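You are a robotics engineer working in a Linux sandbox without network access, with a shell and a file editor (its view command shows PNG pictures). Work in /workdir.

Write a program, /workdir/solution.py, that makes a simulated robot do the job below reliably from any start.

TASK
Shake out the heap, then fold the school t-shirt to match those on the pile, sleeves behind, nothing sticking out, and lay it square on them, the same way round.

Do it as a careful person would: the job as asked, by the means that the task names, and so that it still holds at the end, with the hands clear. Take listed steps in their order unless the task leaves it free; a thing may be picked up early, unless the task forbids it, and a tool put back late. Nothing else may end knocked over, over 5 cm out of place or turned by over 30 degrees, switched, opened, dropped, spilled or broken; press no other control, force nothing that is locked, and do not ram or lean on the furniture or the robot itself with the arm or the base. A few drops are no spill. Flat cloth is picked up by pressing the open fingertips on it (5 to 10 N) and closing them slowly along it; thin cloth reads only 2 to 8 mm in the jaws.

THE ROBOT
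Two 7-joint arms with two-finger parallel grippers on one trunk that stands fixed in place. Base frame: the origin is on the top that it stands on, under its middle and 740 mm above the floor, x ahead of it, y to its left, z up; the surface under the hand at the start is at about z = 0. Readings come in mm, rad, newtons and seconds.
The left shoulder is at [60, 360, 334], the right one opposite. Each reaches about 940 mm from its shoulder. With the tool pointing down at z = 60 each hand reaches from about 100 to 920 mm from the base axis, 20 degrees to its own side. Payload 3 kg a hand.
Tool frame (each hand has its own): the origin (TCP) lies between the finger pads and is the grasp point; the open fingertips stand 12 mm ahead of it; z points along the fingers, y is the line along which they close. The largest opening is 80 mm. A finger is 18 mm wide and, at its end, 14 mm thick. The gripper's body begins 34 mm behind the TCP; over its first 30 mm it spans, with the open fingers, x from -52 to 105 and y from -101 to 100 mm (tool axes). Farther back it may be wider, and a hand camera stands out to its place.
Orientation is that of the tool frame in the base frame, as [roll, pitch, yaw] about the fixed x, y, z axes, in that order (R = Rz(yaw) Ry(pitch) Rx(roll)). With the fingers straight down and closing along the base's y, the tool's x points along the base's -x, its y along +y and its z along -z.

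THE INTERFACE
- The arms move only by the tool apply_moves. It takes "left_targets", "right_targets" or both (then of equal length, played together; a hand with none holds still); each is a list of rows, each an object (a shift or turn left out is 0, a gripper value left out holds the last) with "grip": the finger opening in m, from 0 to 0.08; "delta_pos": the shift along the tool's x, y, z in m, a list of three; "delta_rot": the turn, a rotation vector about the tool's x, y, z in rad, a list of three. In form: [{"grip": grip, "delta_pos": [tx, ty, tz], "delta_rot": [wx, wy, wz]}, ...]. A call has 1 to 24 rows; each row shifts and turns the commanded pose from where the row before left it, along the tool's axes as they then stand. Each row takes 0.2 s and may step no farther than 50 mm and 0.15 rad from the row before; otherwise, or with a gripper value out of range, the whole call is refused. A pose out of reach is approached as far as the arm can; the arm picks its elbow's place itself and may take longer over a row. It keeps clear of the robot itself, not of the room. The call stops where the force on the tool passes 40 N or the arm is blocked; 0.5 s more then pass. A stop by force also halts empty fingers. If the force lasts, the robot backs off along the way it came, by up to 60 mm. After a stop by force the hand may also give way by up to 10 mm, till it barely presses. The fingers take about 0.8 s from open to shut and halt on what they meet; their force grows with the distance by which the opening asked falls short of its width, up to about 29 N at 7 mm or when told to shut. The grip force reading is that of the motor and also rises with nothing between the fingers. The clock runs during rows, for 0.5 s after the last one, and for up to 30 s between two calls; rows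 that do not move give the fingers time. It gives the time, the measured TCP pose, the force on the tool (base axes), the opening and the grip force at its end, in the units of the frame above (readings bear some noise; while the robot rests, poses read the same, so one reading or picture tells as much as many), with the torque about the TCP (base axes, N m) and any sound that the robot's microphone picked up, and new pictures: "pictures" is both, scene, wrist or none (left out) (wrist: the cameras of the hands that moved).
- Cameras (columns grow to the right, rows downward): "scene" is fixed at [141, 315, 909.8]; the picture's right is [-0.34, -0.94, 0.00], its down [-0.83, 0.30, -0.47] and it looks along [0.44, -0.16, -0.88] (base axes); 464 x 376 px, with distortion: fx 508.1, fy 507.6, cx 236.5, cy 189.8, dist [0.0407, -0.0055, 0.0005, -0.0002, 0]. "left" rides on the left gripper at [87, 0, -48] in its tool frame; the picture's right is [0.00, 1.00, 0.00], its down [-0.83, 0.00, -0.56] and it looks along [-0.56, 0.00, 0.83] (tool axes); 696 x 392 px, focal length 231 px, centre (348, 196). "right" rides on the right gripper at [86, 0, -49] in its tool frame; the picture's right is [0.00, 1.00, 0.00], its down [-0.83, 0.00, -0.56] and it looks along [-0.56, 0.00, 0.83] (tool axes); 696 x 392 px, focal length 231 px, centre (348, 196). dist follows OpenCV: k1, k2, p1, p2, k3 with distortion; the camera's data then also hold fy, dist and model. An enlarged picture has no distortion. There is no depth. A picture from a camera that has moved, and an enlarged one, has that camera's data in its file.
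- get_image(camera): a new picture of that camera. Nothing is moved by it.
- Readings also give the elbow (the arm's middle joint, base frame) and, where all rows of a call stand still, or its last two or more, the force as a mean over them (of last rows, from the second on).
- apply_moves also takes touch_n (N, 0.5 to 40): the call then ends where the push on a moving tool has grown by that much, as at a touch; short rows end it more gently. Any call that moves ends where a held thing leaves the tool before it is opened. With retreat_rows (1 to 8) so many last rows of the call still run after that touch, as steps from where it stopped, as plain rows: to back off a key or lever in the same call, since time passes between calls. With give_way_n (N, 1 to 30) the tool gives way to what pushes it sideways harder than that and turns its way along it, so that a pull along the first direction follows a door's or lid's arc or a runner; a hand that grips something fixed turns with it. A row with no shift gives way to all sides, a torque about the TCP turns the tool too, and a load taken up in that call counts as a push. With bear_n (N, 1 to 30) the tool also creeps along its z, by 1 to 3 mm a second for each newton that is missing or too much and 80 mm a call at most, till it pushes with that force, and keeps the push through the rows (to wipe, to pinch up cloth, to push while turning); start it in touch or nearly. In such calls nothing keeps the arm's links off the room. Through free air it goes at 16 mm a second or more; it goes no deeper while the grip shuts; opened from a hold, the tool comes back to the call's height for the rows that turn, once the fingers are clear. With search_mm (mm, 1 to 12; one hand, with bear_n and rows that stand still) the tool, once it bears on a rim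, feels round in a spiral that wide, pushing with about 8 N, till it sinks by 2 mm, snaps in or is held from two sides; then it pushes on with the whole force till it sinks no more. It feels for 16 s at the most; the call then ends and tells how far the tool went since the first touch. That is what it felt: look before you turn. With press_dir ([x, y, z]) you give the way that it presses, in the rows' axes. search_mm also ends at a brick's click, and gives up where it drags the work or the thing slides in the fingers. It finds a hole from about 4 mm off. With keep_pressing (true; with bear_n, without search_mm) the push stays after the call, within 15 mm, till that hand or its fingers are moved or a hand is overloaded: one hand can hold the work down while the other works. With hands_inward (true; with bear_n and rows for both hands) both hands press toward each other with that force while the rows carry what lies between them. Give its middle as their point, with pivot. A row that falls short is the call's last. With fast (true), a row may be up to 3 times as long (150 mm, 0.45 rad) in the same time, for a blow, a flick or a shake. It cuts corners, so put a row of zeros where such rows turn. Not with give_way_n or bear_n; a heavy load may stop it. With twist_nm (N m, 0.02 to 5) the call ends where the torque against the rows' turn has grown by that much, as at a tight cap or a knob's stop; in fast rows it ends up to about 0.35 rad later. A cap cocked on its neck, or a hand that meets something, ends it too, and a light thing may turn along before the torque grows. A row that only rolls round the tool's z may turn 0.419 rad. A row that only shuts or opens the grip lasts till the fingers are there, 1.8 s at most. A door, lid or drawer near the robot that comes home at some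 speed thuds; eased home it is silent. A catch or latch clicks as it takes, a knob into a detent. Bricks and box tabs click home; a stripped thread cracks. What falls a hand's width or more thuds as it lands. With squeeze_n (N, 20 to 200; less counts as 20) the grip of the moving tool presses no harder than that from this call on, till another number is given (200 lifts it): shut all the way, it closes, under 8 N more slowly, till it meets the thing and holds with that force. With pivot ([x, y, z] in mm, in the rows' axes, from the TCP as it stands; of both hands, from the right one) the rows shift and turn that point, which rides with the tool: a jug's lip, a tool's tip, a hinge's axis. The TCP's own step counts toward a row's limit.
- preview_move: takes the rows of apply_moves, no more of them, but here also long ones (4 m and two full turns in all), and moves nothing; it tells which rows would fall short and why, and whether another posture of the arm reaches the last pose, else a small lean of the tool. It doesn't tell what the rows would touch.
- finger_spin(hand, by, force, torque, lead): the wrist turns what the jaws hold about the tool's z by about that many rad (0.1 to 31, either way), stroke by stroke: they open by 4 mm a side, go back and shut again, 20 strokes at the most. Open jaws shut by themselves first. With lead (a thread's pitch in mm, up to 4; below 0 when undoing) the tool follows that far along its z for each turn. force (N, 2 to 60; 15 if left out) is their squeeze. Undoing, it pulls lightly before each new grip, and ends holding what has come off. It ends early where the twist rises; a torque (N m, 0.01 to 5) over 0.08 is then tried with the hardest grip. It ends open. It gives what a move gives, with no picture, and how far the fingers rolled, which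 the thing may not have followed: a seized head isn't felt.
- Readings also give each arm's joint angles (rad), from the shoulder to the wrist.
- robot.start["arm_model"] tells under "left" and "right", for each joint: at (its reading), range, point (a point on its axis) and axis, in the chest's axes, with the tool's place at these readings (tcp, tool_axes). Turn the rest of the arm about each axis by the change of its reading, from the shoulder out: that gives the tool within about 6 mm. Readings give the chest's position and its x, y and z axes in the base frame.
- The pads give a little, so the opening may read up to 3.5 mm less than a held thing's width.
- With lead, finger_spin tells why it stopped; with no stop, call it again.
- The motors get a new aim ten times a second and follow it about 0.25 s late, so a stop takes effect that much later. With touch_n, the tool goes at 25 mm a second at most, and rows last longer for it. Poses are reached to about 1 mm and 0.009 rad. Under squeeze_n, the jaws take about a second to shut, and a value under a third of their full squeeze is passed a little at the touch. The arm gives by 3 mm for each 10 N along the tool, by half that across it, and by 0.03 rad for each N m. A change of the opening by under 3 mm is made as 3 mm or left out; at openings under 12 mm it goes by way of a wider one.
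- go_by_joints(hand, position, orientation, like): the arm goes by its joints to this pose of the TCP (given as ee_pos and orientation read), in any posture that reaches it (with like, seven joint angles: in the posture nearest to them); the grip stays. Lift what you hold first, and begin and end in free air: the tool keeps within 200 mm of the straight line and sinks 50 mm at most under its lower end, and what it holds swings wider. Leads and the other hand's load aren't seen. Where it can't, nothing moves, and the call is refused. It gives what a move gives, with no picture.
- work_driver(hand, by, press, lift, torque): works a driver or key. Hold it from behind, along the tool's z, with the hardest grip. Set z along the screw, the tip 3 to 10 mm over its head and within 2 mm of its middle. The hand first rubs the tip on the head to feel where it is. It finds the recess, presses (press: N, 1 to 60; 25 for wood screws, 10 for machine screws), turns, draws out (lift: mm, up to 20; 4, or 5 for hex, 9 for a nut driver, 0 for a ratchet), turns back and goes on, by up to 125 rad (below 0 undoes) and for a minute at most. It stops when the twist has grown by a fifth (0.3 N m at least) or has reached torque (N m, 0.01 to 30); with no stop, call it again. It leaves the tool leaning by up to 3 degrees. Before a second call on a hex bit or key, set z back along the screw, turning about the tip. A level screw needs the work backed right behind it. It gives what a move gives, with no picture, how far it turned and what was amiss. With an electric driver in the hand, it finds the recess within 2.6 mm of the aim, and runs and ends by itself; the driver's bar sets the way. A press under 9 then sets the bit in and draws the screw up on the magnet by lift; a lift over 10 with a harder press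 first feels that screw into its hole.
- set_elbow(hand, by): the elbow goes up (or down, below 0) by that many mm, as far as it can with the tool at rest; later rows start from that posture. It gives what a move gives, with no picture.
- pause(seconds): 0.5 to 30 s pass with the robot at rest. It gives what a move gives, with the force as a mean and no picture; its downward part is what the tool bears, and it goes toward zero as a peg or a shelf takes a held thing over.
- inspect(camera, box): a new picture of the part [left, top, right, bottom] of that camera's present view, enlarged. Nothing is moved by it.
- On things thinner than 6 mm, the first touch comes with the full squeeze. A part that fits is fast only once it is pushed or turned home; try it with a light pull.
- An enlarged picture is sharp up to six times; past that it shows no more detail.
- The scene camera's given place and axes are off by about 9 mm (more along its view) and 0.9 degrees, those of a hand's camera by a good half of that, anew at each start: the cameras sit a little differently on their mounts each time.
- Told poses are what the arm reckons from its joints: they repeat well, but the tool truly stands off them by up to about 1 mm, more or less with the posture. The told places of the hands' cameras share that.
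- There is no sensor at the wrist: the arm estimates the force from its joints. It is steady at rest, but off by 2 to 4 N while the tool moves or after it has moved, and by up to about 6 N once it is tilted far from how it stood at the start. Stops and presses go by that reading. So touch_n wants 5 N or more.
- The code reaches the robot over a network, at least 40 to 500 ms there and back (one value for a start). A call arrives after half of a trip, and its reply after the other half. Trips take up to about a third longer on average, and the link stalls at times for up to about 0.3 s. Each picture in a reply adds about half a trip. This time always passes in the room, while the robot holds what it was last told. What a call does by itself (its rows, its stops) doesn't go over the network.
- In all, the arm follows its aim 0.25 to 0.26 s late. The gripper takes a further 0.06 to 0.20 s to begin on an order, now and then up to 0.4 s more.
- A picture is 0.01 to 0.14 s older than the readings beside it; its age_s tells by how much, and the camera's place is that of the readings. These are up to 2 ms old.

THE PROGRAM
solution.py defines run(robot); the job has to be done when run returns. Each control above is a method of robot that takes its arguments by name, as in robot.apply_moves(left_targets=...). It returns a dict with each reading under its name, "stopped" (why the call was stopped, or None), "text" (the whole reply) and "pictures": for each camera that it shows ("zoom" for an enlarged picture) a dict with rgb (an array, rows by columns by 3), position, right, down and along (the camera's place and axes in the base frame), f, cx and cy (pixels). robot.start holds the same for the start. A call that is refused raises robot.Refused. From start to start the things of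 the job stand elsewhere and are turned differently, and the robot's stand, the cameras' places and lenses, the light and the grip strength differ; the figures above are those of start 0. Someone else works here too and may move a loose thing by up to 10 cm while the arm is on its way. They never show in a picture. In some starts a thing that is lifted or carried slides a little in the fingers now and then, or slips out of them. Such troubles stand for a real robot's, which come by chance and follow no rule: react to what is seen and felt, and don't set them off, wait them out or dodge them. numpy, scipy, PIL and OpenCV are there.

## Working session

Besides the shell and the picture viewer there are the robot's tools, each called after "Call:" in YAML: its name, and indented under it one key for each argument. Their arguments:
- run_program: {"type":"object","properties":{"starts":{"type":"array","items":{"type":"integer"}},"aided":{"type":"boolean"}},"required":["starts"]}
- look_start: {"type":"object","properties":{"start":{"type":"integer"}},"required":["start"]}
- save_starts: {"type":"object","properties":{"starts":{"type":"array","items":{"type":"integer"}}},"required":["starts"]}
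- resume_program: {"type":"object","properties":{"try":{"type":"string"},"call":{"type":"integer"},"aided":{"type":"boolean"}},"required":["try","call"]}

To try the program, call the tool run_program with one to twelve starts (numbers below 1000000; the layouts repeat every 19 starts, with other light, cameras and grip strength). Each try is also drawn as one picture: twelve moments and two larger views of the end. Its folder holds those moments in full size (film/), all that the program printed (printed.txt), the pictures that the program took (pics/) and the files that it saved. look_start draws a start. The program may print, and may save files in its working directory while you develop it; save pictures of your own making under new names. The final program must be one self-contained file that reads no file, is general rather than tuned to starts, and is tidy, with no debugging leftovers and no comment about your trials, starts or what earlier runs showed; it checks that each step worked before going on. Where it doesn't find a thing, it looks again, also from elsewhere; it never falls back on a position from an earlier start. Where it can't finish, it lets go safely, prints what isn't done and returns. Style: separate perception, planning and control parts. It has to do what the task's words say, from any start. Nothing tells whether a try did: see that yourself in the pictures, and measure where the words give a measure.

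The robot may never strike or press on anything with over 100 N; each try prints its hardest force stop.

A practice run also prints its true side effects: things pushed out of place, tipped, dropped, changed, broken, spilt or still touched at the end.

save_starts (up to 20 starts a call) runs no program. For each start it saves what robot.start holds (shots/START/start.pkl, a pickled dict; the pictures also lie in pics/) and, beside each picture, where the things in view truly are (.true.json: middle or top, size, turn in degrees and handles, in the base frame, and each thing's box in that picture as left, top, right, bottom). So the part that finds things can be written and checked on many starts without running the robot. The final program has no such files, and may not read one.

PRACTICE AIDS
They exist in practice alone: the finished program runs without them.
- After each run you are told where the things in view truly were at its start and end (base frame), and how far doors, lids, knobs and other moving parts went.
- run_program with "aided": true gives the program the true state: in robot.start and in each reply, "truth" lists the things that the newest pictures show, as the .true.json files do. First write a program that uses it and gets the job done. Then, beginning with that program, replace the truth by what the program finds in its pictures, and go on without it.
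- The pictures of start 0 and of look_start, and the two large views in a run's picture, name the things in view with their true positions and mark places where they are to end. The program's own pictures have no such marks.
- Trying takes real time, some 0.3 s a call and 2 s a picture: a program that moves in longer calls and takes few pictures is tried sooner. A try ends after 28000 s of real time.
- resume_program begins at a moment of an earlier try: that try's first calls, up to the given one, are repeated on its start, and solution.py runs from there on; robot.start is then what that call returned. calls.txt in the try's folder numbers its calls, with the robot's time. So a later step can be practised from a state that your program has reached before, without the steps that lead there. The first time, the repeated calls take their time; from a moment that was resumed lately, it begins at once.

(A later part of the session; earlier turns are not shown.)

View /workdir/tmp/m.png

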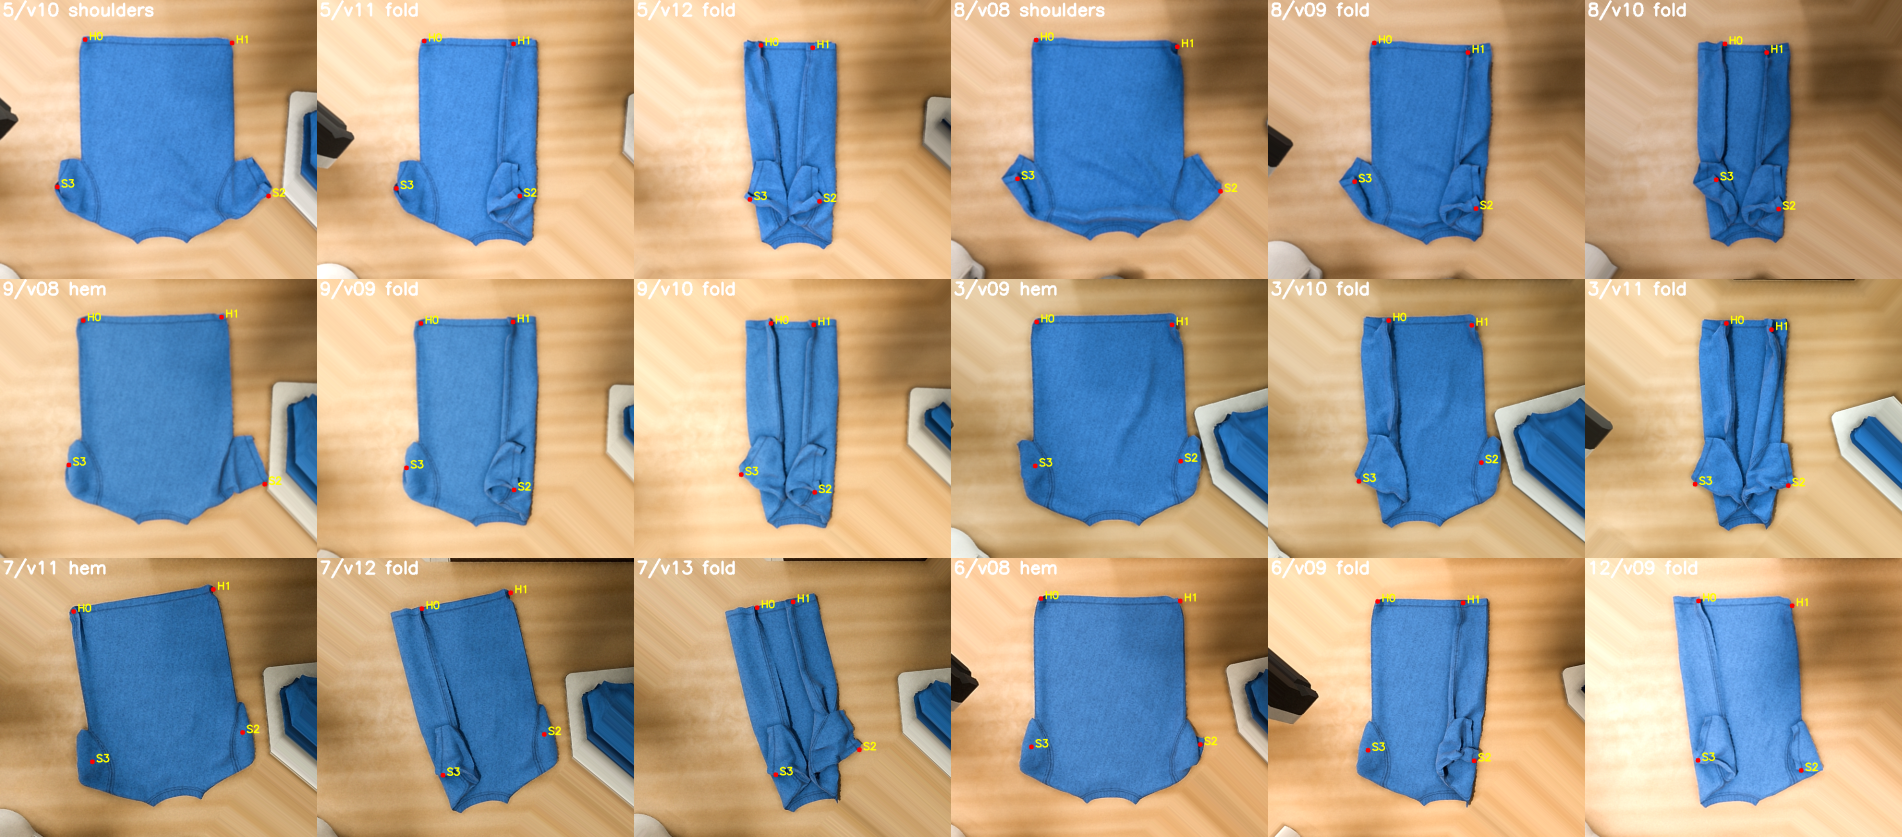

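```bash
cd /workdir; ls; wc -l src/*.py dev/*.py; cat mk.sh
```

```text
__pycache__
cat.py
dev
exp
grid.py
mk.sh
mont.py
pics
runs
shots
solution.py
src
start0
tmp
   78 src/a_base.py
  211 src/b_see.py
  164 src/c_read.py
  239 src/d_arm.py
  175 src/e_plan.py
  136 src/f_fold.py
  177 src/g_control.py
  296 src/h_job.py
   42 dev/collect.py
   18 dev/fake.py
   40 dev/hooks.py
   12 dev/rows.py
   10 dev/seq.py
   37 dev/trace.py
   16 dev/util.py
   19 dev/views.py
   16 dev/vlib.py
 1686 total
#!/bin/bash
cat /workdir/src/*.py "$@" > /workdir/solution.py; python3 -m py_compile /workdir/solution.py
```

```bash
cd /workdir; cat src/a_base.py src/b_see.py
```

```text
"""Shake out a t-shirt, fold it like those on the pile and lay it on them.

Lengths are in mm and angles in rad, in the robot's base frame. The file has
five parts: geometry, perception, planning, control and the job itself.
"""
import contextlib
import itertools
from dataclasses import dataclass

import cv2
import numpy as np
from scipy import ndimage, optimize, signal
from scipy.spatial.transform import Rotation

HANDS = ("left", "right")


class Trouble(Exception):
    """A step did not work; the job looks again and goes on from what it sees."""


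# ------------------------------------------------------------------ geometry

def unit(angle):
    return np.stack([np.cos(angle), np.sin(angle)], -1)


def heading(vector):
    vector = np.asarray(vector)
    return np.arctan2(vector[..., 1], vector[..., 0])


def wrap(angle, about=0.0, period=2 * np.pi):
    return (angle - about + period / 2) % period - period / 2 + about


def norm(vector):
    return np.linalg.norm(vector, axis=-1)


@dataclass
class Frame:
    """A place and a heading on the table; local points are (ahead, left)."""
    origin: np.ndarray
    angle: float

    @property
    def axes(self):
        return unit(self.angle + np.array([0, np.pi / 2]))

    def world(self, points):
        return self.origin + np.asarray(points, float) @ self.axes

    def local(self, points):
        return (np.asarray(points, float) - self.origin) @ self.axes.T


@dataclass
class Box:
    """A rectangle on the table, centred on its frame."""
    frame: Frame
    size: np.ndarray

    def corners(self):
        return self.frame.world(np.array([[1, 1], [-1, 1], [-1, -1], [1, -1]]) * self.size / 2)

    def distance(self, points):
        """Distance from the outline, below zero inside."""
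        over = np.abs(self.frame.local(points)) - self.size / 2
        return norm(np.maximum(over, 0)) + np.minimum(over.max(-1), 0)

    def grown(self, by):
        return Box(self.frame, self.size + 2 * by)

    @staticmethod
    def between(frame, low, high):
        low, high = np.asarray(low, float), np.asarray(high, float)
        return Box(Frame(frame.world((low + high) / 2), frame.angle), high - low)


# ---------------------------------------------------------------- perception

RING_STEP = 2.0     # spacing of the points of an outline
PILE_TOP = 50.0


@dataclass
class Map:
    """A square top view of a level plane; rows run ahead, columns to the left."""
    frame: Frame
    half: float
    step: float = 1.0

    def points(self):
        ticks = np.arange(-self.half, self.half + self.step / 2, self.step)
        return self.frame.world(np.stack(np.meshgrid(ticks, ticks, indexing="ij"), -1))

    def world(self, cells):
        return self.frame.world(np.asarray(cells) * self.step - self.half)

    def cells(self, points):
        return (self.frame.local(points) + self.half) / self.step

    def read(self, image, points):
        cells = np.moveaxis(self.cells(points), -1, 0)
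        return ndimage.map_coordinates(image.astype(np.float32), cells, order=1, mode="nearest")

    def draw(self, picture, z=0.0):
        """The picture laid out on the plane at height z, and where it covers it."""
        column, row, seen = project(picture, self.points(), z)
        rgb = cv2.remap(np.ascontiguousarray(picture["rgb"]), column.astype(np.float32),
                        row.astype(np.float32), cv2.INTER_CUBIC, borderMode=cv2.BORDER_REPLICATE)
        return rgb.astype(np.float32), seen


def project(picture, points, z):
    """Column and row of table points at height z, and whether they are in view."""
    rays = np.concatenate([points, np.full_like(points[..., :1], z)], -1) - picture["position"]
    depth = np.maximum(rays @ picture["along"], 1.0)
    column = picture["cx"] + picture["f"] * (rays @ picture["right"]) / depth
    row = picture["cy"] + picture["f"] * (rays @ picture["down"]) / depth
    rows, columns = picture["rgb"].shape[:2]
    return column, row, (column > 1) & (column < columns - 2) & (row > 1) & (row < rows - 2)


def corrected(picture, mount):
    """The picture with its camera turned and shifted as it truly sits: a rotation vector and a shift, in its own axes."""
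    axes = np.array([picture[name] for name in ("right", "down", "along")], float)
    right, down, along = Rotation.from_rotvec(mount[:3]).as_matrix().T @ axes
    return {**picture, "position": picture["position"] + mount[3:] @ axes, "right": right, "down": down, "along": along}


def fit_mount(sightings):
    """How a camera truly sits, from (picture, point) sightings of one mark on top of the pile."""
    pixels = [project(picture, point, PILE_TOP)[:2] for picture, point in sightings]

    def misfit(values):
        errors = [np.subtract(project(corrected(picture, values[:6]), values[6:8], values[8])[:2], pixel)
                  for (picture, _), pixel in zip(sightings, pixels)]
        return np.r_[np.ravel(errors) / 0.6, values[:3] / 0.01, values[3:6] / 5, (values[8] - PILE_TOP) / 2]

    guess = np.r_[np.zeros(6), sightings[0][1], PILE_TOP]
    return optimize.least_squares(misfit, guess, x_scale=[0.01] * 3 + [5] * 6, loss="soft_l1", f_scale=2).x[:6]


def log_colour(rgb, blur):
    return np.log(cv2.GaussianBlur(rgb, (0, 0), blur) + 6)


def is_blue(rgb, blur=1.0):
    colour = log_colour(rgb, blur)
    return colour[..., 2] - colour[..., 0] > 0.28


def room_angle(pictures, centre):
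    """The heading, up to quarter turns, that most straight lines around a point share."""
    plan = Map(Frame(centre, 0.0), 700, 4)
    weight = np.zeros(180)
    for picture in pictures:
        rgb, seen = plan.draw(picture)
        grey = log_colour(rgb, 1.5).mean(-1)
        slope = np.stack(np.gradient(grey), -1)[ndimage.binary_erosion(seen, iterations=5)]
        bins = np.round(heading(slope) / (np.pi / 2) * 180).astype(int) % 180
        weight += np.bincount(bins, np.minimum(norm(slope), 0.04), 180)
    return wrap(ndimage.gaussian_filter1d(weight, 2, mode="wrap").argmax() * np.pi / 360, 0, np.pi / 2)


def table_region(picture, plan):
    """The smooth, warm-coloured stretch that surrounds the robot's foot, and what is in view."""
    colour = log_colour(picture["rgb"].astype(np.float32), 1.3)
    warmth = colour[..., 0] - colour[..., 2]
    grey = np.percentile(warmth[warmth > -0.2], 20)
    slope = np.hypot(*np.gradient(colour[..., 0]))
    smooth = ndimage.binary_opening((slope < 0.035) & (warmth > grey + 0.25), np.ones((5, 5)))
    column, row, seen = project(picture, plan.points(), 0.0)
    labels = ndimage.map_coordinates(ndimage.label(smooth)[0], [row, column], order=0) * seen
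    near = labels[(norm(plan.points()) < 400) & (labels > 0)]
    return labels == (np.bincount(near).argmax() if len(near) else -1), seen


def find_table(pictures):
    """The table top, as far as the pictures agree on it, or None."""
    plan = Map(Frame(np.zeros(2), 0.0), 1200, 5)
    votes, views = np.sum([table_region(picture, plan) for picture in pictures], 0)
    points = plan.points()[votes >= np.clip(views, 1, 2)]
    if len(points) * plan.step ** 2 < 1e5:
        return None
    frame = Frame(np.zeros(2), room_angle(pictures, points.mean(0)))
    low, high = np.percentile(frame.local(points), [0.1, 99.9], 0)
    return Box.between(frame, low, high).grown(10)


@dataclass
class Patch:
    """One connected piece of blue cloth in a top view."""
    plan: Map
    rgb: np.ndarray
    mask: np.ndarray
    whole: bool

    def __post_init__(self):
        self.area = self.mask.sum() * self.plan.step ** 2
        self.centre = self.plan.world(np.argwhere(self.mask).mean(0))
        contours = cv2.findContours(self.mask.astype(np.uint8), cv2.RETR_EXTERNAL, cv2.CHAIN_APPROX_NONE)[0]
        ring = self.plan.world(max(contours, key=len)[:, 0, ::-1])
        ring = ndimage.gaussian_filter1d(ring, 1.5, axis=0, mode="wrap")
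        if cv2.contourArea(ring.astype(np.float32), True) < 0:
            ring = ring[::-1]
        along = np.r_[0, np.cumsum(norm(np.diff(ring, axis=0)))]
        ticks = np.arange(0, along[-1], RING_STEP)
        self.ring = np.stack([np.interp(ticks, along, c) for c in ring.T], -1)

    def box(self):
        """The smallest rectangle around it, heading along its longer sides."""
        centre, size, degrees = cv2.minAreaRect(self.ring.astype(np.float32))
        angle = np.radians(degrees) + (np.pi / 2 if size[0] < size[1] else 0)
        return Box(Frame(np.array(centre), angle), np.array(sorted(size, reverse=True)))

    def marks(self):
        """The points of the chest print that show: those of the disc, and those of the lettering."""
        colour = log_colour(self.rgb, 0.8 / self.plan.step)
        inner = ndimage.binary_erosion(self.mask, iterations=max(1, int(4 / self.plan.step)))
        pale = inner & (colour[..., 0] > np.median(colour[..., 0][self.mask]) + 0.6)
        warmth = colour[..., 0] - colour[..., 2]
        disc = ndimage.binary_opening(pale & (warmth > 0.35), iterations=max(1, int(2 / self.plan.step)))
        rim = ndimage.binary_dilation(disc, iterations=max(2, int(7 / self.plan.step)))
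        return [self.plan.world(np.argwhere(m)) for m in (disc, pale & ~rim & (warmth > -0.3))]


def hidden_by(box, picture, points, z):
    """Which points at height z the pile hides from a camera."""
    eye = np.asarray(picture["position"])
    shares = [(eye[2] - height) / (eye[2] - z) for height in (z, PILE_TOP / 2, PILE_TOP + 4)]
    return np.min([box.distance(eye[:2] + (points - eye[:2]) * share) for share in shares], 0) < 15


def find_patches(picture, plan, z, allowed=None):
    """The pieces of blue cloth in a picture, taken to lie at height z, largest first."""
    rgb, seen = plan.draw(picture, z)
    blue = is_blue(rgb, 1.0 / plan.step) & seen
    if allowed is not None:
        blue &= allowed(plan.points())
    labels, count = ndimage.label(ndimage.binary_opening(ndimage.binary_fill_holes(blue), iterations=2))
    unseen = ~ndimage.binary_erosion(seen, iterations=3)
    masks = [labels == k for k in range(1, count + 1)]
    patches = [Patch(plan, rgb, m, not (m & unseen).any()) for m in masks if m.sum() * plan.step ** 2 > 6000]
    return sorted(patches, key=lambda patch: -patch.area)


def printed_box(patch):
    """The rectangle of a folded shirt that lies front up, heading toward its collar, or None."""
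    box = patch.box()
    disc, letters = patch.marks()
    cell = patch.plan.step ** 2
    if len(disc) * cell < 500 or len(letters) * cell < 100 or patch.area < 0.8 * box.size.prod():
        return None
    quarters = round(wrap(heading(disc.mean(0) - np.median(letters, 0)) - box.frame.angle) / (np.pi / 2))
    size = box.size[::-1] if quarters % 2 else box.size
    return Box(Frame(box.frame.origin, wrap(box.frame.angle + quarters * np.pi / 2)), size)


def find_pile(patches):
    """The pile among the patches: a folded shirt with a pale board showing around it."""
    for patch in patches:
        box = printed_box(patch)
        if box is None or not patch.whole or not 150 < box.size.min() < box.size.max() < 310:
            continue
        colour = log_colour(patch.rgb, 0.5)
        warmth = colour[..., 0] - colour[..., 2]
        away = box.distance(patch.plan.points())
        board, beyond = warmth[(away > 2) & (away < 14)], warmth[(away > 45) & (away < 70)]
        if np.percentile(board, 35) < np.median(beyond) - 0.15:
            return box
    return None


def find_tips(patch):
    """Where the outline comes to a point, as indices of the ring."""
    ring, span = patch.ring, int(30 / RING_STEP)
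    turn = wrap(heading(np.roll(ring, -span, 0) - ring) - heading(ring - np.roll(ring, span, 0)))
    peaks = signal.find_peaks(np.tile(turn, 3), height=0.6, distance=span * 0.8)[0] - len(ring)
    return peaks[(peaks >= 0) & (peaks < len(ring))]


def inward(patch, point):
    """The heading from a point of the outline into the cloth."""
    cells = np.argwhere(patch.mask)
    near = cells[norm(cells - patch.plan.cells(point)) * patch.plan.step < 45]
    return heading(patch.plan.world(near.mean(0)) - point)
```

```bash
cd /workdir; cat src/c_read.py src/d_arm.py
```

```text
def farthest_pair(patch):
    ring = patch.ring[::2]
    spans = norm(ring[:, None] - ring)
    return ring[list(np.unravel_index(spans.argmax(), spans.shape))]


def find_sleeves(patch):
    """The sleeve tips of a shirt that lies in a triangle, or None.

    Of the triangle's sides, only the one along the shoulders bulges outward.
    """
    ring = patch.ring
    tips = find_tips(patch)
    if len(tips) < 3 or not 55000 < patch.area < 108000:
        return None
    corners = max(itertools.combinations(tips, 3), key=lambda three: cv2.contourArea(ring[list(three)].astype(np.float32)))
    sides = []
    for first, last in zip(corners, np.roll(corners, -1)):
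        stretch = np.roll(ring, -first, 0)[:(last - first) % len(ring)]
        bulge = -Frame(ring[first], heading(ring[last] - ring[first])).local(stretch)[:, 1].mean()
        sides.append((bulge, norm(ring[last] - ring[first]), ring[[first, last]]))
    bulge, length, ends = max(sides, key=lambda side: side[0])
    return ends if bulge > 25 and length > 370 and min(side[1] for side in sides) > 250 else None


FLAT_WIDTH = 314.0
HALF_SHIRT = np.array([(0, 0), (0, 157), (-255, 157), (-262, 195), (-325, 215), (-385, 160), (-428, 62), (-418, 0)], float)
FLAT_SHIRT = np.concatenate([np.linspace(a, b, 50) * [1, side] for side in (1, -1) for a, b in zip(HALF_SHIRT, HALF_SHIRT[1:])])


@dataclass
class Shirt:
    """A shirt seen from its hem: the frame lies in the middle of the hem and points away from the collar.

    Without a patch it is a shirt as it would lie flat there, to plan ahead with.
    """
    patch: Patch
    hem: Frame
    width: float

    def __post_init__(self):
        self.outline = self.hem.local(self.patch.ring) if self.patch else FLAT_SHIRT
        self.length = -self.outline[:, 0].min()

    def reach(self, side, back):
        """How far the cloth reaches to one side (+1 is left), at these distances from the hem."""
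        near = np.abs(self.outline[:, 0] + np.asarray(back, float)[..., None]) < 4
        return np.where(near, side * self.outline[:, 1], 0).max(-1)

    def corner(self, side):
        """The point of the outline that is nearest to a corner of the hem."""
        return self.outline[norm(self.outline - [0, side * self.width / 2]).argmin()]

    def sleeve(self, side):
        """The outer tip of a sleeve."""
        upper = self.outline[self.outline[:, 0] < -0.62 * self.length]
        return upper[(upper @ [-0.45, side]).argmax()] if len(upper) else self.corner(side)

    def edge(self, side):
        """How far the cloth reaches to one side, from near the hem to near the shoulder."""
        return self.reach(side, np.linspace(35, self.length - 70, 10))

    def shoulder(self, side, out):
        """The point of a shoulder that lies so far out from the middle of the collar."""
        line = self.outline[np.abs(self.outline[:, 1] - self.neck() - side * out) < 4]
        return line[line[:, 0].argmin()] if len(line) else self.corner(side)

    def neck(self):
        """How far to the left of the frame's axis the collar lies."""
        slopes = [self.outline[(self.outline @ [-1, 0.12 * side]).argmax(), 1] for side in (1, -1)]
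        return np.mean(slopes) if 90 < slopes[0] - slopes[1] < 150 else 0.0

    def face(self):
        """+1 if the front is up, -1 if it is down, 0 if the view doesn't tell."""
        disc, letters = (len(points) * self.patch.plan.step ** 2 for points in self.patch.marks())
        if letters > 250:
            return 1
        return -1 if disc > 400 or self.length > FLAT_LENGTH else 0

    def shows_shoulders(self):
        return self.length > FLAT_LENGTH and all(self.shoulder(side, 130)[0] < 70 - self.length for side in SIDES)

    def is_flat(self, leniency):
        """Whether it lies at its full size, with both corners of the hem and both sleeves out."""
        short = [420 - self.length, 307 - self.width, abs(self.neck()) - 13]
        for side in SIDES:
            short += [norm(self.corner(side) - [0, side * self.width / 2]) - 15, 178 - side * self.sleeve(side)[1]]
        return self.shows_shoulders() and max(short) < leniency


FLAT_LENGTH = 375.0


def fit_hem(patch, frame, width):
    """Fit the hem and the side seams next to it, from a first guess; gives the misfit and the shirt."""
    depth = ndimage.distance_transform_edt(patch.mask) - ndimage.distance_transform_edt(~patch.mask)
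    shape = np.array([(0, y) for y in np.linspace(-0.38, 0.38, 9)]
                     + [(-back, y) for back in np.linspace(40, 190, 6) for y in (-0.5, 0.5)])

    def misfit(values):
        points = Frame(values[:2], values[2]).world(shape * [1, values[3]])
        return patch.plan.read(depth, points) * patch.plan.step

    fit = optimize.least_squares(misfit, [*frame.origin, frame.angle, width], loss="soft_l1", f_scale=3,
                                 x_scale=[1, 1, 0.005, 1], max_nfev=30)
    return np.abs(fit.fun).mean(), Shirt(patch, Frame(fit.x[:2], wrap(fit.x[2])), fit.x[3])


def find_shirt(patch):
    """The shirt, if its hem lies out at full width, else None."""
    fits = []
    for right, left in itertools.permutations(patch.ring[find_tips(patch)], 2):
        frame = Frame((right + left) / 2, heading(left - right) - np.pi / 2)
        if 250 < norm(left - right) < 360 and frame.local(patch.centre)[0] < -110:
            fits.append(fit_hem(patch, frame, norm(left - right)))
    fits = [(misfit, shirt) for misfit, shirt in fits if misfit < 5 and 275 < shirt.width < 345]
    return min(fits, key=lambda fit: fit[0])[1] if fits else None


def find_strip(patch, hem):
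    """The shirt with both sides folded in, seen from the middle of its hem."""
    for _ in range(2):
        strip = Shirt(patch, hem, 0.0)
        backs = np.linspace(35, strip.length - 60, 12)
        left, right = strip.reach(1, backs), strip.reach(-1, backs)
        slope, middle = np.polyfit(-backs, (left - right) / 2, 1)
        end = strip.outline[(strip.outline[:, 0] > -60) & (np.abs(strip.outline[:, 1] - middle) < 60), 0]
        hem = Frame(hem.world([np.median(end) if len(end) else 0.0, middle]), hem.angle + np.arctan(slope))
    return Shirt(patch, hem, np.median(left + right))


@dataclass
class Packet:
    """A folded shirt that lies front up."""
    patch: Patch
    box: Box        # its body, heading toward the collar
    excess: float   # how far anything sticks out of that
    disc: np.ndarray

    def faults(self, size):
        """What keeps it from matching folded shirts of this size."""
        checks = {"length": abs(self.box.size[0] - size[0]) < 19, "width": abs(self.box.size[1] - size[1]) < 20,
                  "something sticks out": self.excess < 13, "print off centre": abs(self.disc[1]) < 18,
                  "not square": self.patch.area > 0.88 * self.box.size.prod()}
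        return [fault for fault, fine in checks.items() if not fine]


def find_packet(patch):
    box = printed_box(patch)
    if box is None or box.size.max() > 300:
        return None
    frame = box.frame
    for _ in range(2):
        ring = frame.local(patch.ring)
        beside = [ring[(np.abs(ring[:, 0]) < 0.36 * box.size[0]) & (side * ring[:, 1] > 0)] for side in (1, -1)]
        slope = np.mean([np.polyfit(*edge.T, 1)[0] for edge in beside])
        frame = Frame(frame.origin, frame.angle + np.arctan(slope))
    ring = frame.local(patch.ring)
    high, low = ([sign * np.percentile(sign * ring[(np.abs(ring[:, 1 - k]) < 0.38 * box.size[1 - k]) & (sign * ring[:, k] > 0), k], 75)
                  for k in (0, 1)] for sign in (1, -1))
    body = Box.between(frame, low, high)
    return Packet(patch, body, body.distance(patch.ring).max(), body.frame.local(patch.marks()[0].mean(0)))


# ------------------------------------------------------------------ planning
# A hand's pose is [x, y, z, yaw, lean]. At yaw 0 the fingers close along y and the camera
# is on the near side; a lean above 0 tips the fingers toward the arm's own foot.

TOUCH = 15.0        # height of the tool point with the fingertips on flat cloth
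HOVER = 130.0
CRUISE = 170.0      # height from which an empty hand passes over the cloth and the pile
CLEAR = 330.0       # things beside the table may stand this high
OVERHANG = 22.0     # and reach this far over its rim
TRUNK_RADIUS, FOOT_RADIUS = 40.0, 95.0
HAND_BALLS = np.array([[0, 0, -12, 25], [0, 0, -78, 48], [0, 62, -72, 42], [0, -62, -72, 42],
                       [72, 0, -66, 38], [0, 0, -140, 50]], float)
HAND_CORNERS = np.array([[x, y, -36] for x in (-32, 32) for y in (-101, -50, 50, 101)]
                        + [[105, 25, -34], [105, -25, -34], [-52, 0, -34]], float)
FINGERTIPS = np.array([[9, 33, 12], [-9, 33, 12], [9, -33, 12], [-9, -33, 12]], float)
BOARD_RIM = 28.0    # the board under the pile shows by this much


def pose(point, z, yaw, lean=0.0):
    return np.array([point[0], point[1], z, yaw, lean], float)


def fill_in(keys, parts=3):
    """A list of poses with more poses between its neighbours."""
    keys = np.asarray(keys)
    steps = np.arange(parts)[:, None] / parts
    between = keys[..., :-1, None, :] * (1 - steps) + keys[..., 1:, None, :] * steps
    return np.concatenate([between.reshape(*keys.shape[:-2], -1, 5), keys[..., -1:, :]], -2)


class Arm:
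    """An arm held in the upright plane through its tool point."""

    def __init__(self, start, hand):
        model = start["arm_model"][hand]
        axes, chest = np.array(start["chest axes"]), np.array(start["chest position"])
        point, axis = np.array(model["point"]) @ axes + chest, np.array(model["axis"]) @ axes
        upper, fore = point[3] - point[1], point[4] - point[3]
        to_tool = np.array(model["tcp"]) @ axes + chest - point[4]
        self.shoulder = point[0]
        self.upper, self.fore = norm(upper), norm(fore)
        self.cranks = np.arccos([abs(upper @ axis[2]) / self.upper, abs(fore @ axis[4]) / self.fore])
        self.length = abs(to_tool @ axis[6])
        self.offset = np.sqrt(to_tool @ to_tool - self.length ** 2)
        self.sense = np.sign(axis[0, 2])
        self.low, self.high = np.array(model["range"]).T

    def azimuth(self, points):
        return heading(np.asarray(points)[..., :2] - self.shoulder[:2])

    def radius(self, points):
        return norm(np.asarray(points)[..., :2] - self.shoulder[:2])

    def at(self, azimuth, radius, z, lean=0.0):
        return pose(self.shoulder[:2] + radius * unit(azimuth), z, azimuth, lean)

    def wrist(self, radius, z, lean):
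        """How far the wrist stands out from the shoulder, and above it."""
        return (radius + self.length * np.sin(lean) - self.offset * np.cos(lean),
                z - self.shoulder[2] + self.length * np.cos(lean) + self.offset * np.sin(lean))

    def eased(self, poses):
        """The poses, leaned just as much more as the arm needs to reach them with ease."""
        poses = np.array(poses, float)
        extra = np.arange(70) // 2 * 0.03 * (-1) ** np.arange(70)
        z = poses[..., 2:3]
        out, up = self.wrist(self.radius(poses)[..., None], z, poses[..., 4:5] + extra)
        span = np.hypot(out, up)
        easy = (span > np.interp(z, [25, 100], [216, 232])) & (span < 695) & (out > 150)
        poses[..., 4] += extra[easy.argmax(-1)]
        return poses

    def rotation(self, poses):
        yaw, lean = poses[..., 3].ravel(), poses[..., 4].ravel()
        tangent = np.c_[unit(self.azimuth(poses).ravel() + np.pi / 2), np.zeros_like(lean)]
        upright = Rotation.from_rotvec(np.outer(yaw, [0, 0, 1])).as_matrix() * [-1, 1, -1]
        return (Rotation.from_rotvec(tangent * lean[:, None]).as_matrix() @ upright).reshape(*poses.shape[:-1], 3, 3)

    def joints(self, poses):
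        azimuth, lean = self.azimuth(poses), poses[..., 4]
        out, up = self.wrist(self.radius(poses), poses[..., 2], lean)
        span, a, b = np.hypot(out, up), self.upper, self.fore
        at_shoulder = np.arccos(np.clip((a * a + span ** 2 - b * b) / (2 * a * span), -1, 1))
        at_elbow = np.arccos(np.clip((a * a + b * b - span ** 2) / (2 * a * b), -1, 1))
        lift = np.arctan2(out, up) - at_shoulder - self.cranks[0]
        bend = self.cranks.sum() + np.pi - at_elbow
        roll = wrap(self.sense * (azimuth - poses[..., 3]), (self.low[6] + self.high[6]) / 2)
        zero = np.zeros_like(lift)
        return np.stack([self.sense * azimuth, lift, zero, bend, zero, np.pi - lift - bend + lean, roll], -1)

    def reach_slack(self, poses):
        """How far the poses are from the limits of the arm, roughly in mm."""
        joints = self.joints(poses)
        span = np.hypot(*self.wrist(self.radius(poses), poses[..., 2], poses[..., 4]))
        turning = np.minimum(joints - self.low, self.high - joints)[..., [0, 1, 5, 6]].min(-1)
        return np.minimum(np.minimum(3 * (span - 210), 3 * (705 - span)), 150 * (turning - 0.08))

    def on_hand(self, poses, points):
        return poses[..., None, :3] + np.einsum("...ij,kj->...ki", self.rotation(poses), points)

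    def balls(self, poses):
        """Balls that cover the hand (first) and the arm: centres and radii."""
        radial = unit(self.azimuth(poses))

        def in_plane(out, up):
            return self.shoulder + np.concatenate([out[..., None] * radial, up[..., None]], -1)

        slope = self.joints(poses)[..., 1] + self.cranks[0]
        elbow = in_plane(self.upper * np.sin(slope), self.upper * np.cos(slope))
        wrist = in_plane(*self.wrist(self.radius(poses), poses[..., 2], poses[..., 4]))
        flange = poses[..., :3] - self.length * self.rotation(poses)[..., 2]
        links = [flange, wrist, (3 * wrist + elbow) / 4, (wrist + elbow) / 2, (wrist + 3 * elbow) / 4,
                 elbow, (2 * elbow + self.shoulder) / 3, (elbow + 2 * self.shoulder) / 3]
        centres = np.concatenate([self.on_hand(poses, HAND_BALLS[:, :3]), np.stack(links, -2)], -2)
        return centres, np.r_[HAND_BALLS[:, 3], 48, 66, 68, 68, 70, 80, 72, 72]


@dataclass
class Room:
    """What the arms and the cloth have to keep clear of."""
    arms: dict
    table: Box = None
    pile: Box = None

    def feet(self):
        return [arm.shoulder[:2] for arm in self.arms.values()]

    def free(self, points):
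        """How far points of the table are from its rim and from all that stands on it."""
        gaps = [-self.table.distance(points) - 15, self.pile.distance(points) - BOARD_RIM, norm(points) - TRUNK_RADIUS]
        return np.min(gaps + [norm(points - foot) - FOOT_RADIUS for foot in self.feet()], 0)

    def slack(self, hand, poses):
        """How much room one arm has to spare in these poses, the other arm aside."""
        arm = self.arms[hand]
        centres, radii = arm.balls(poses)
        gaps = [arm.reach_slack(poses), (norm(centres[..., :2]) - radii).min(-1) - TRUNK_RADIUS]
        for other in self.arms.values():
            count = len(HAND_BALLS) if other is arm else len(radii)
            away = centres[..., :count, :] - other.shoulder
            away[..., 2] = np.maximum(away[..., 2], 0)
            gaps.append((norm(away) - radii[:count]).min(-1) - FOOT_RADIUS)
        corners = arm.on_hand(poses, HAND_CORNERS)
        gaps.append(2 * (corners[..., 2].min(-1) - 20))
        if self.table is not None:
            rim = np.maximum(-self.table.distance(centres[..., :2]) - OVERHANG, centres[..., 2] - CLEAR) - radii
            gaps.append(rim.min(-1))
        if self.pile is not None:
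            gaps.append(np.maximum(self.pile.distance(corners[..., :2]) - 12, 2 * (corners[..., 2] - PILE_TOP - 4)).min(-1))
            tips = arm.on_hand(poses, FINGERTIPS)
            gaps.append(np.maximum(self.pile.distance(tips[..., :2]) - BOARD_RIM, tips[..., 2] + 20 - PILE_TOP).min(-1))
        return np.min(gaps, 0)

    def gap(self, left, right):
        """The room between the two arms in these poses."""
        (a, radii), (b, _) = self.arms["left"].balls(left), self.arms["right"].balls(right)
        radii = radii + np.where(np.arange(len(radii)) > len(HAND_BALLS) + 1, 22, 4)
        return (norm(a[..., :, None, :] - b[..., None, :, :]) - radii[:, None] - radii).min((-1, -2))

    def path_slack(self, hand, paths):
        """The least slack along each path, given by its key poses; also the paths filled in."""
        arm = self.arms[hand]
        dense = arm.eased(fill_in(paths))
        slack = self.slack(hand, dense).min(-1)
        jumps = np.abs(np.diff(arm.joints(dense)[..., [0, 6]], axis=-2)).max((-1, -2)) > np.pi
        uneven = (np.abs(arm.rotation(dense)[..., 2, 1]) > 0.05) | (np.abs(dense[..., 4]) > 0.3)
        tipped = (uneven & (dense[..., 2] < TOUCH + 1)).any(-1)
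        return np.where(jumps | tipped, np.minimum(slack, -50), slack), dense

    def parked(self, hand):
        arm = self.arms[hand]
        return arm.at(0.7 * np.sign(arm.shoulder[1]), 380, 420)

    def choose(self, options, enough=25.0):
        """From each working hand's (cost, key poses) options, the best that can be done together.

        Gives (merit, {hand: key poses}), or None. A hand without options stays parked.
        """
        count = len(next(iter(options.values()))[0][1])
        short = {}
        for hand in HANDS:
            costs, paths = map(np.array, zip(*options.get(hand, [(0.0, [self.parked(hand)] * count)])))
            slack, dense = self.path_slack(hand, paths)
            costs = costs + 60 * np.abs(dense[..., 4] * (dense[..., 2] < 24)).max(-1)
            best = [k for k in np.argsort(costs - np.minimum(slack, enough))[:40] if slack[k] > 0][:7]
            if not best:
                return None
            short[hand] = costs[best], slack[best], dense[best], paths[best]
        (cost_l, slack_l, dense_l, _), (cost_r, slack_r, dense_r, _) = short["left"], short["right"]
        slack = np.minimum(self.gap(dense_l[:, None], dense_r[None]).min(-1), np.minimum.outer(slack_l, slack_r))
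        merit = np.where(slack > 0, np.minimum(slack, enough) - np.add.outer(cost_l, cost_r), -np.inf)
        if not np.isfinite(merit.max()):
            return None
        picks = dict(zip(HANDS, np.unravel_index(merit.argmax(), merit.shape)))
        return merit.max(), {hand: short[hand][3][picks[hand]] for hand in options}

    def swing(self, hand, start, goal, height, count=7):
        """Key poses of an empty hand: up to a height, round its own foot, and down to the goal."""
        arm = self.arms[hand]
        ends = np.array([start, goal])
        if norm(start[:2] - goal[:2]) > 20:
            ends[:, 2] = np.maximum(ends[:, 2], height)
        polar = np.c_[arm.azimuth(ends), arm.radius(ends), ends[:, 2], ends[:, 4], arm.joints(ends)[:, 6]]
        steps = np.linspace(polar[0], polar[1], count)
        keys = np.array([arm.at(*step[:4]) for step in steps])
        keys[:, 3] -= arm.sense * steps[:, 4]
        lowered = [np.linspace(key, np.r_[key[:2], end[2], key[3:]], 3)[1:] for key, end in ((keys[0], start), (keys[-1], goal))]
        return np.concatenate([lowered[0][::-1], keys, lowered[1]])

    def routes(self, start, goal, spare):
        """Ways for both empty hands from start to goal, with their slack, the simplest first."""
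        park = {hand: self.parked(hand) for hand in HANDS}
        stops = [[]]
        for one, other in (HANDS, HANDS[::-1]):
            stops.append([{one: goal[one], other: start[other]}])
        for one, other in (HANDS, HANDS[::-1]):
            stops.append([{one: start[one], other: park[other]}, {one: goal[one], other: park[other]}])
        for first, last in itertools.product(HANDS, HANDS):
            stops.append([{**start, first: park[first]}, park, {**goal, last: park[last]}])
        for between, height in itertools.product(stops, (CRUISE, CLEAR + 40)):
            stations = [start, *between, goal]
            paths = {hand: np.concatenate([self.swing(hand, a[hand], b[hand], height) for a, b in zip(stations, stations[1:])])
                     for hand in HANDS}
            eased = {hand: self.arms[hand].eased(paths[hand]) for hand in HANDS}
            slacks = np.array([self.gap(eased["left"], eased["right"])] + [self.slack(h, eased[h]) for h in HANDS])
            yield (slacks.min(1) - np.minimum(slacks[:, [0, -1]].min(1) - 4, [spare, 8, 8])).min(), paths

    def route(self, start, goal, wary):
        tried = []
        for slack, paths in self.routes(start, goal, 80 if wary else 25):
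            if slack > 0:
                return paths
            tried.append((slack, paths))
        slack, paths = max(tried, key=lambda pair: pair[0])
        if slack < -25:
            raise Trouble("no clear way for the arms")
        return paths
```

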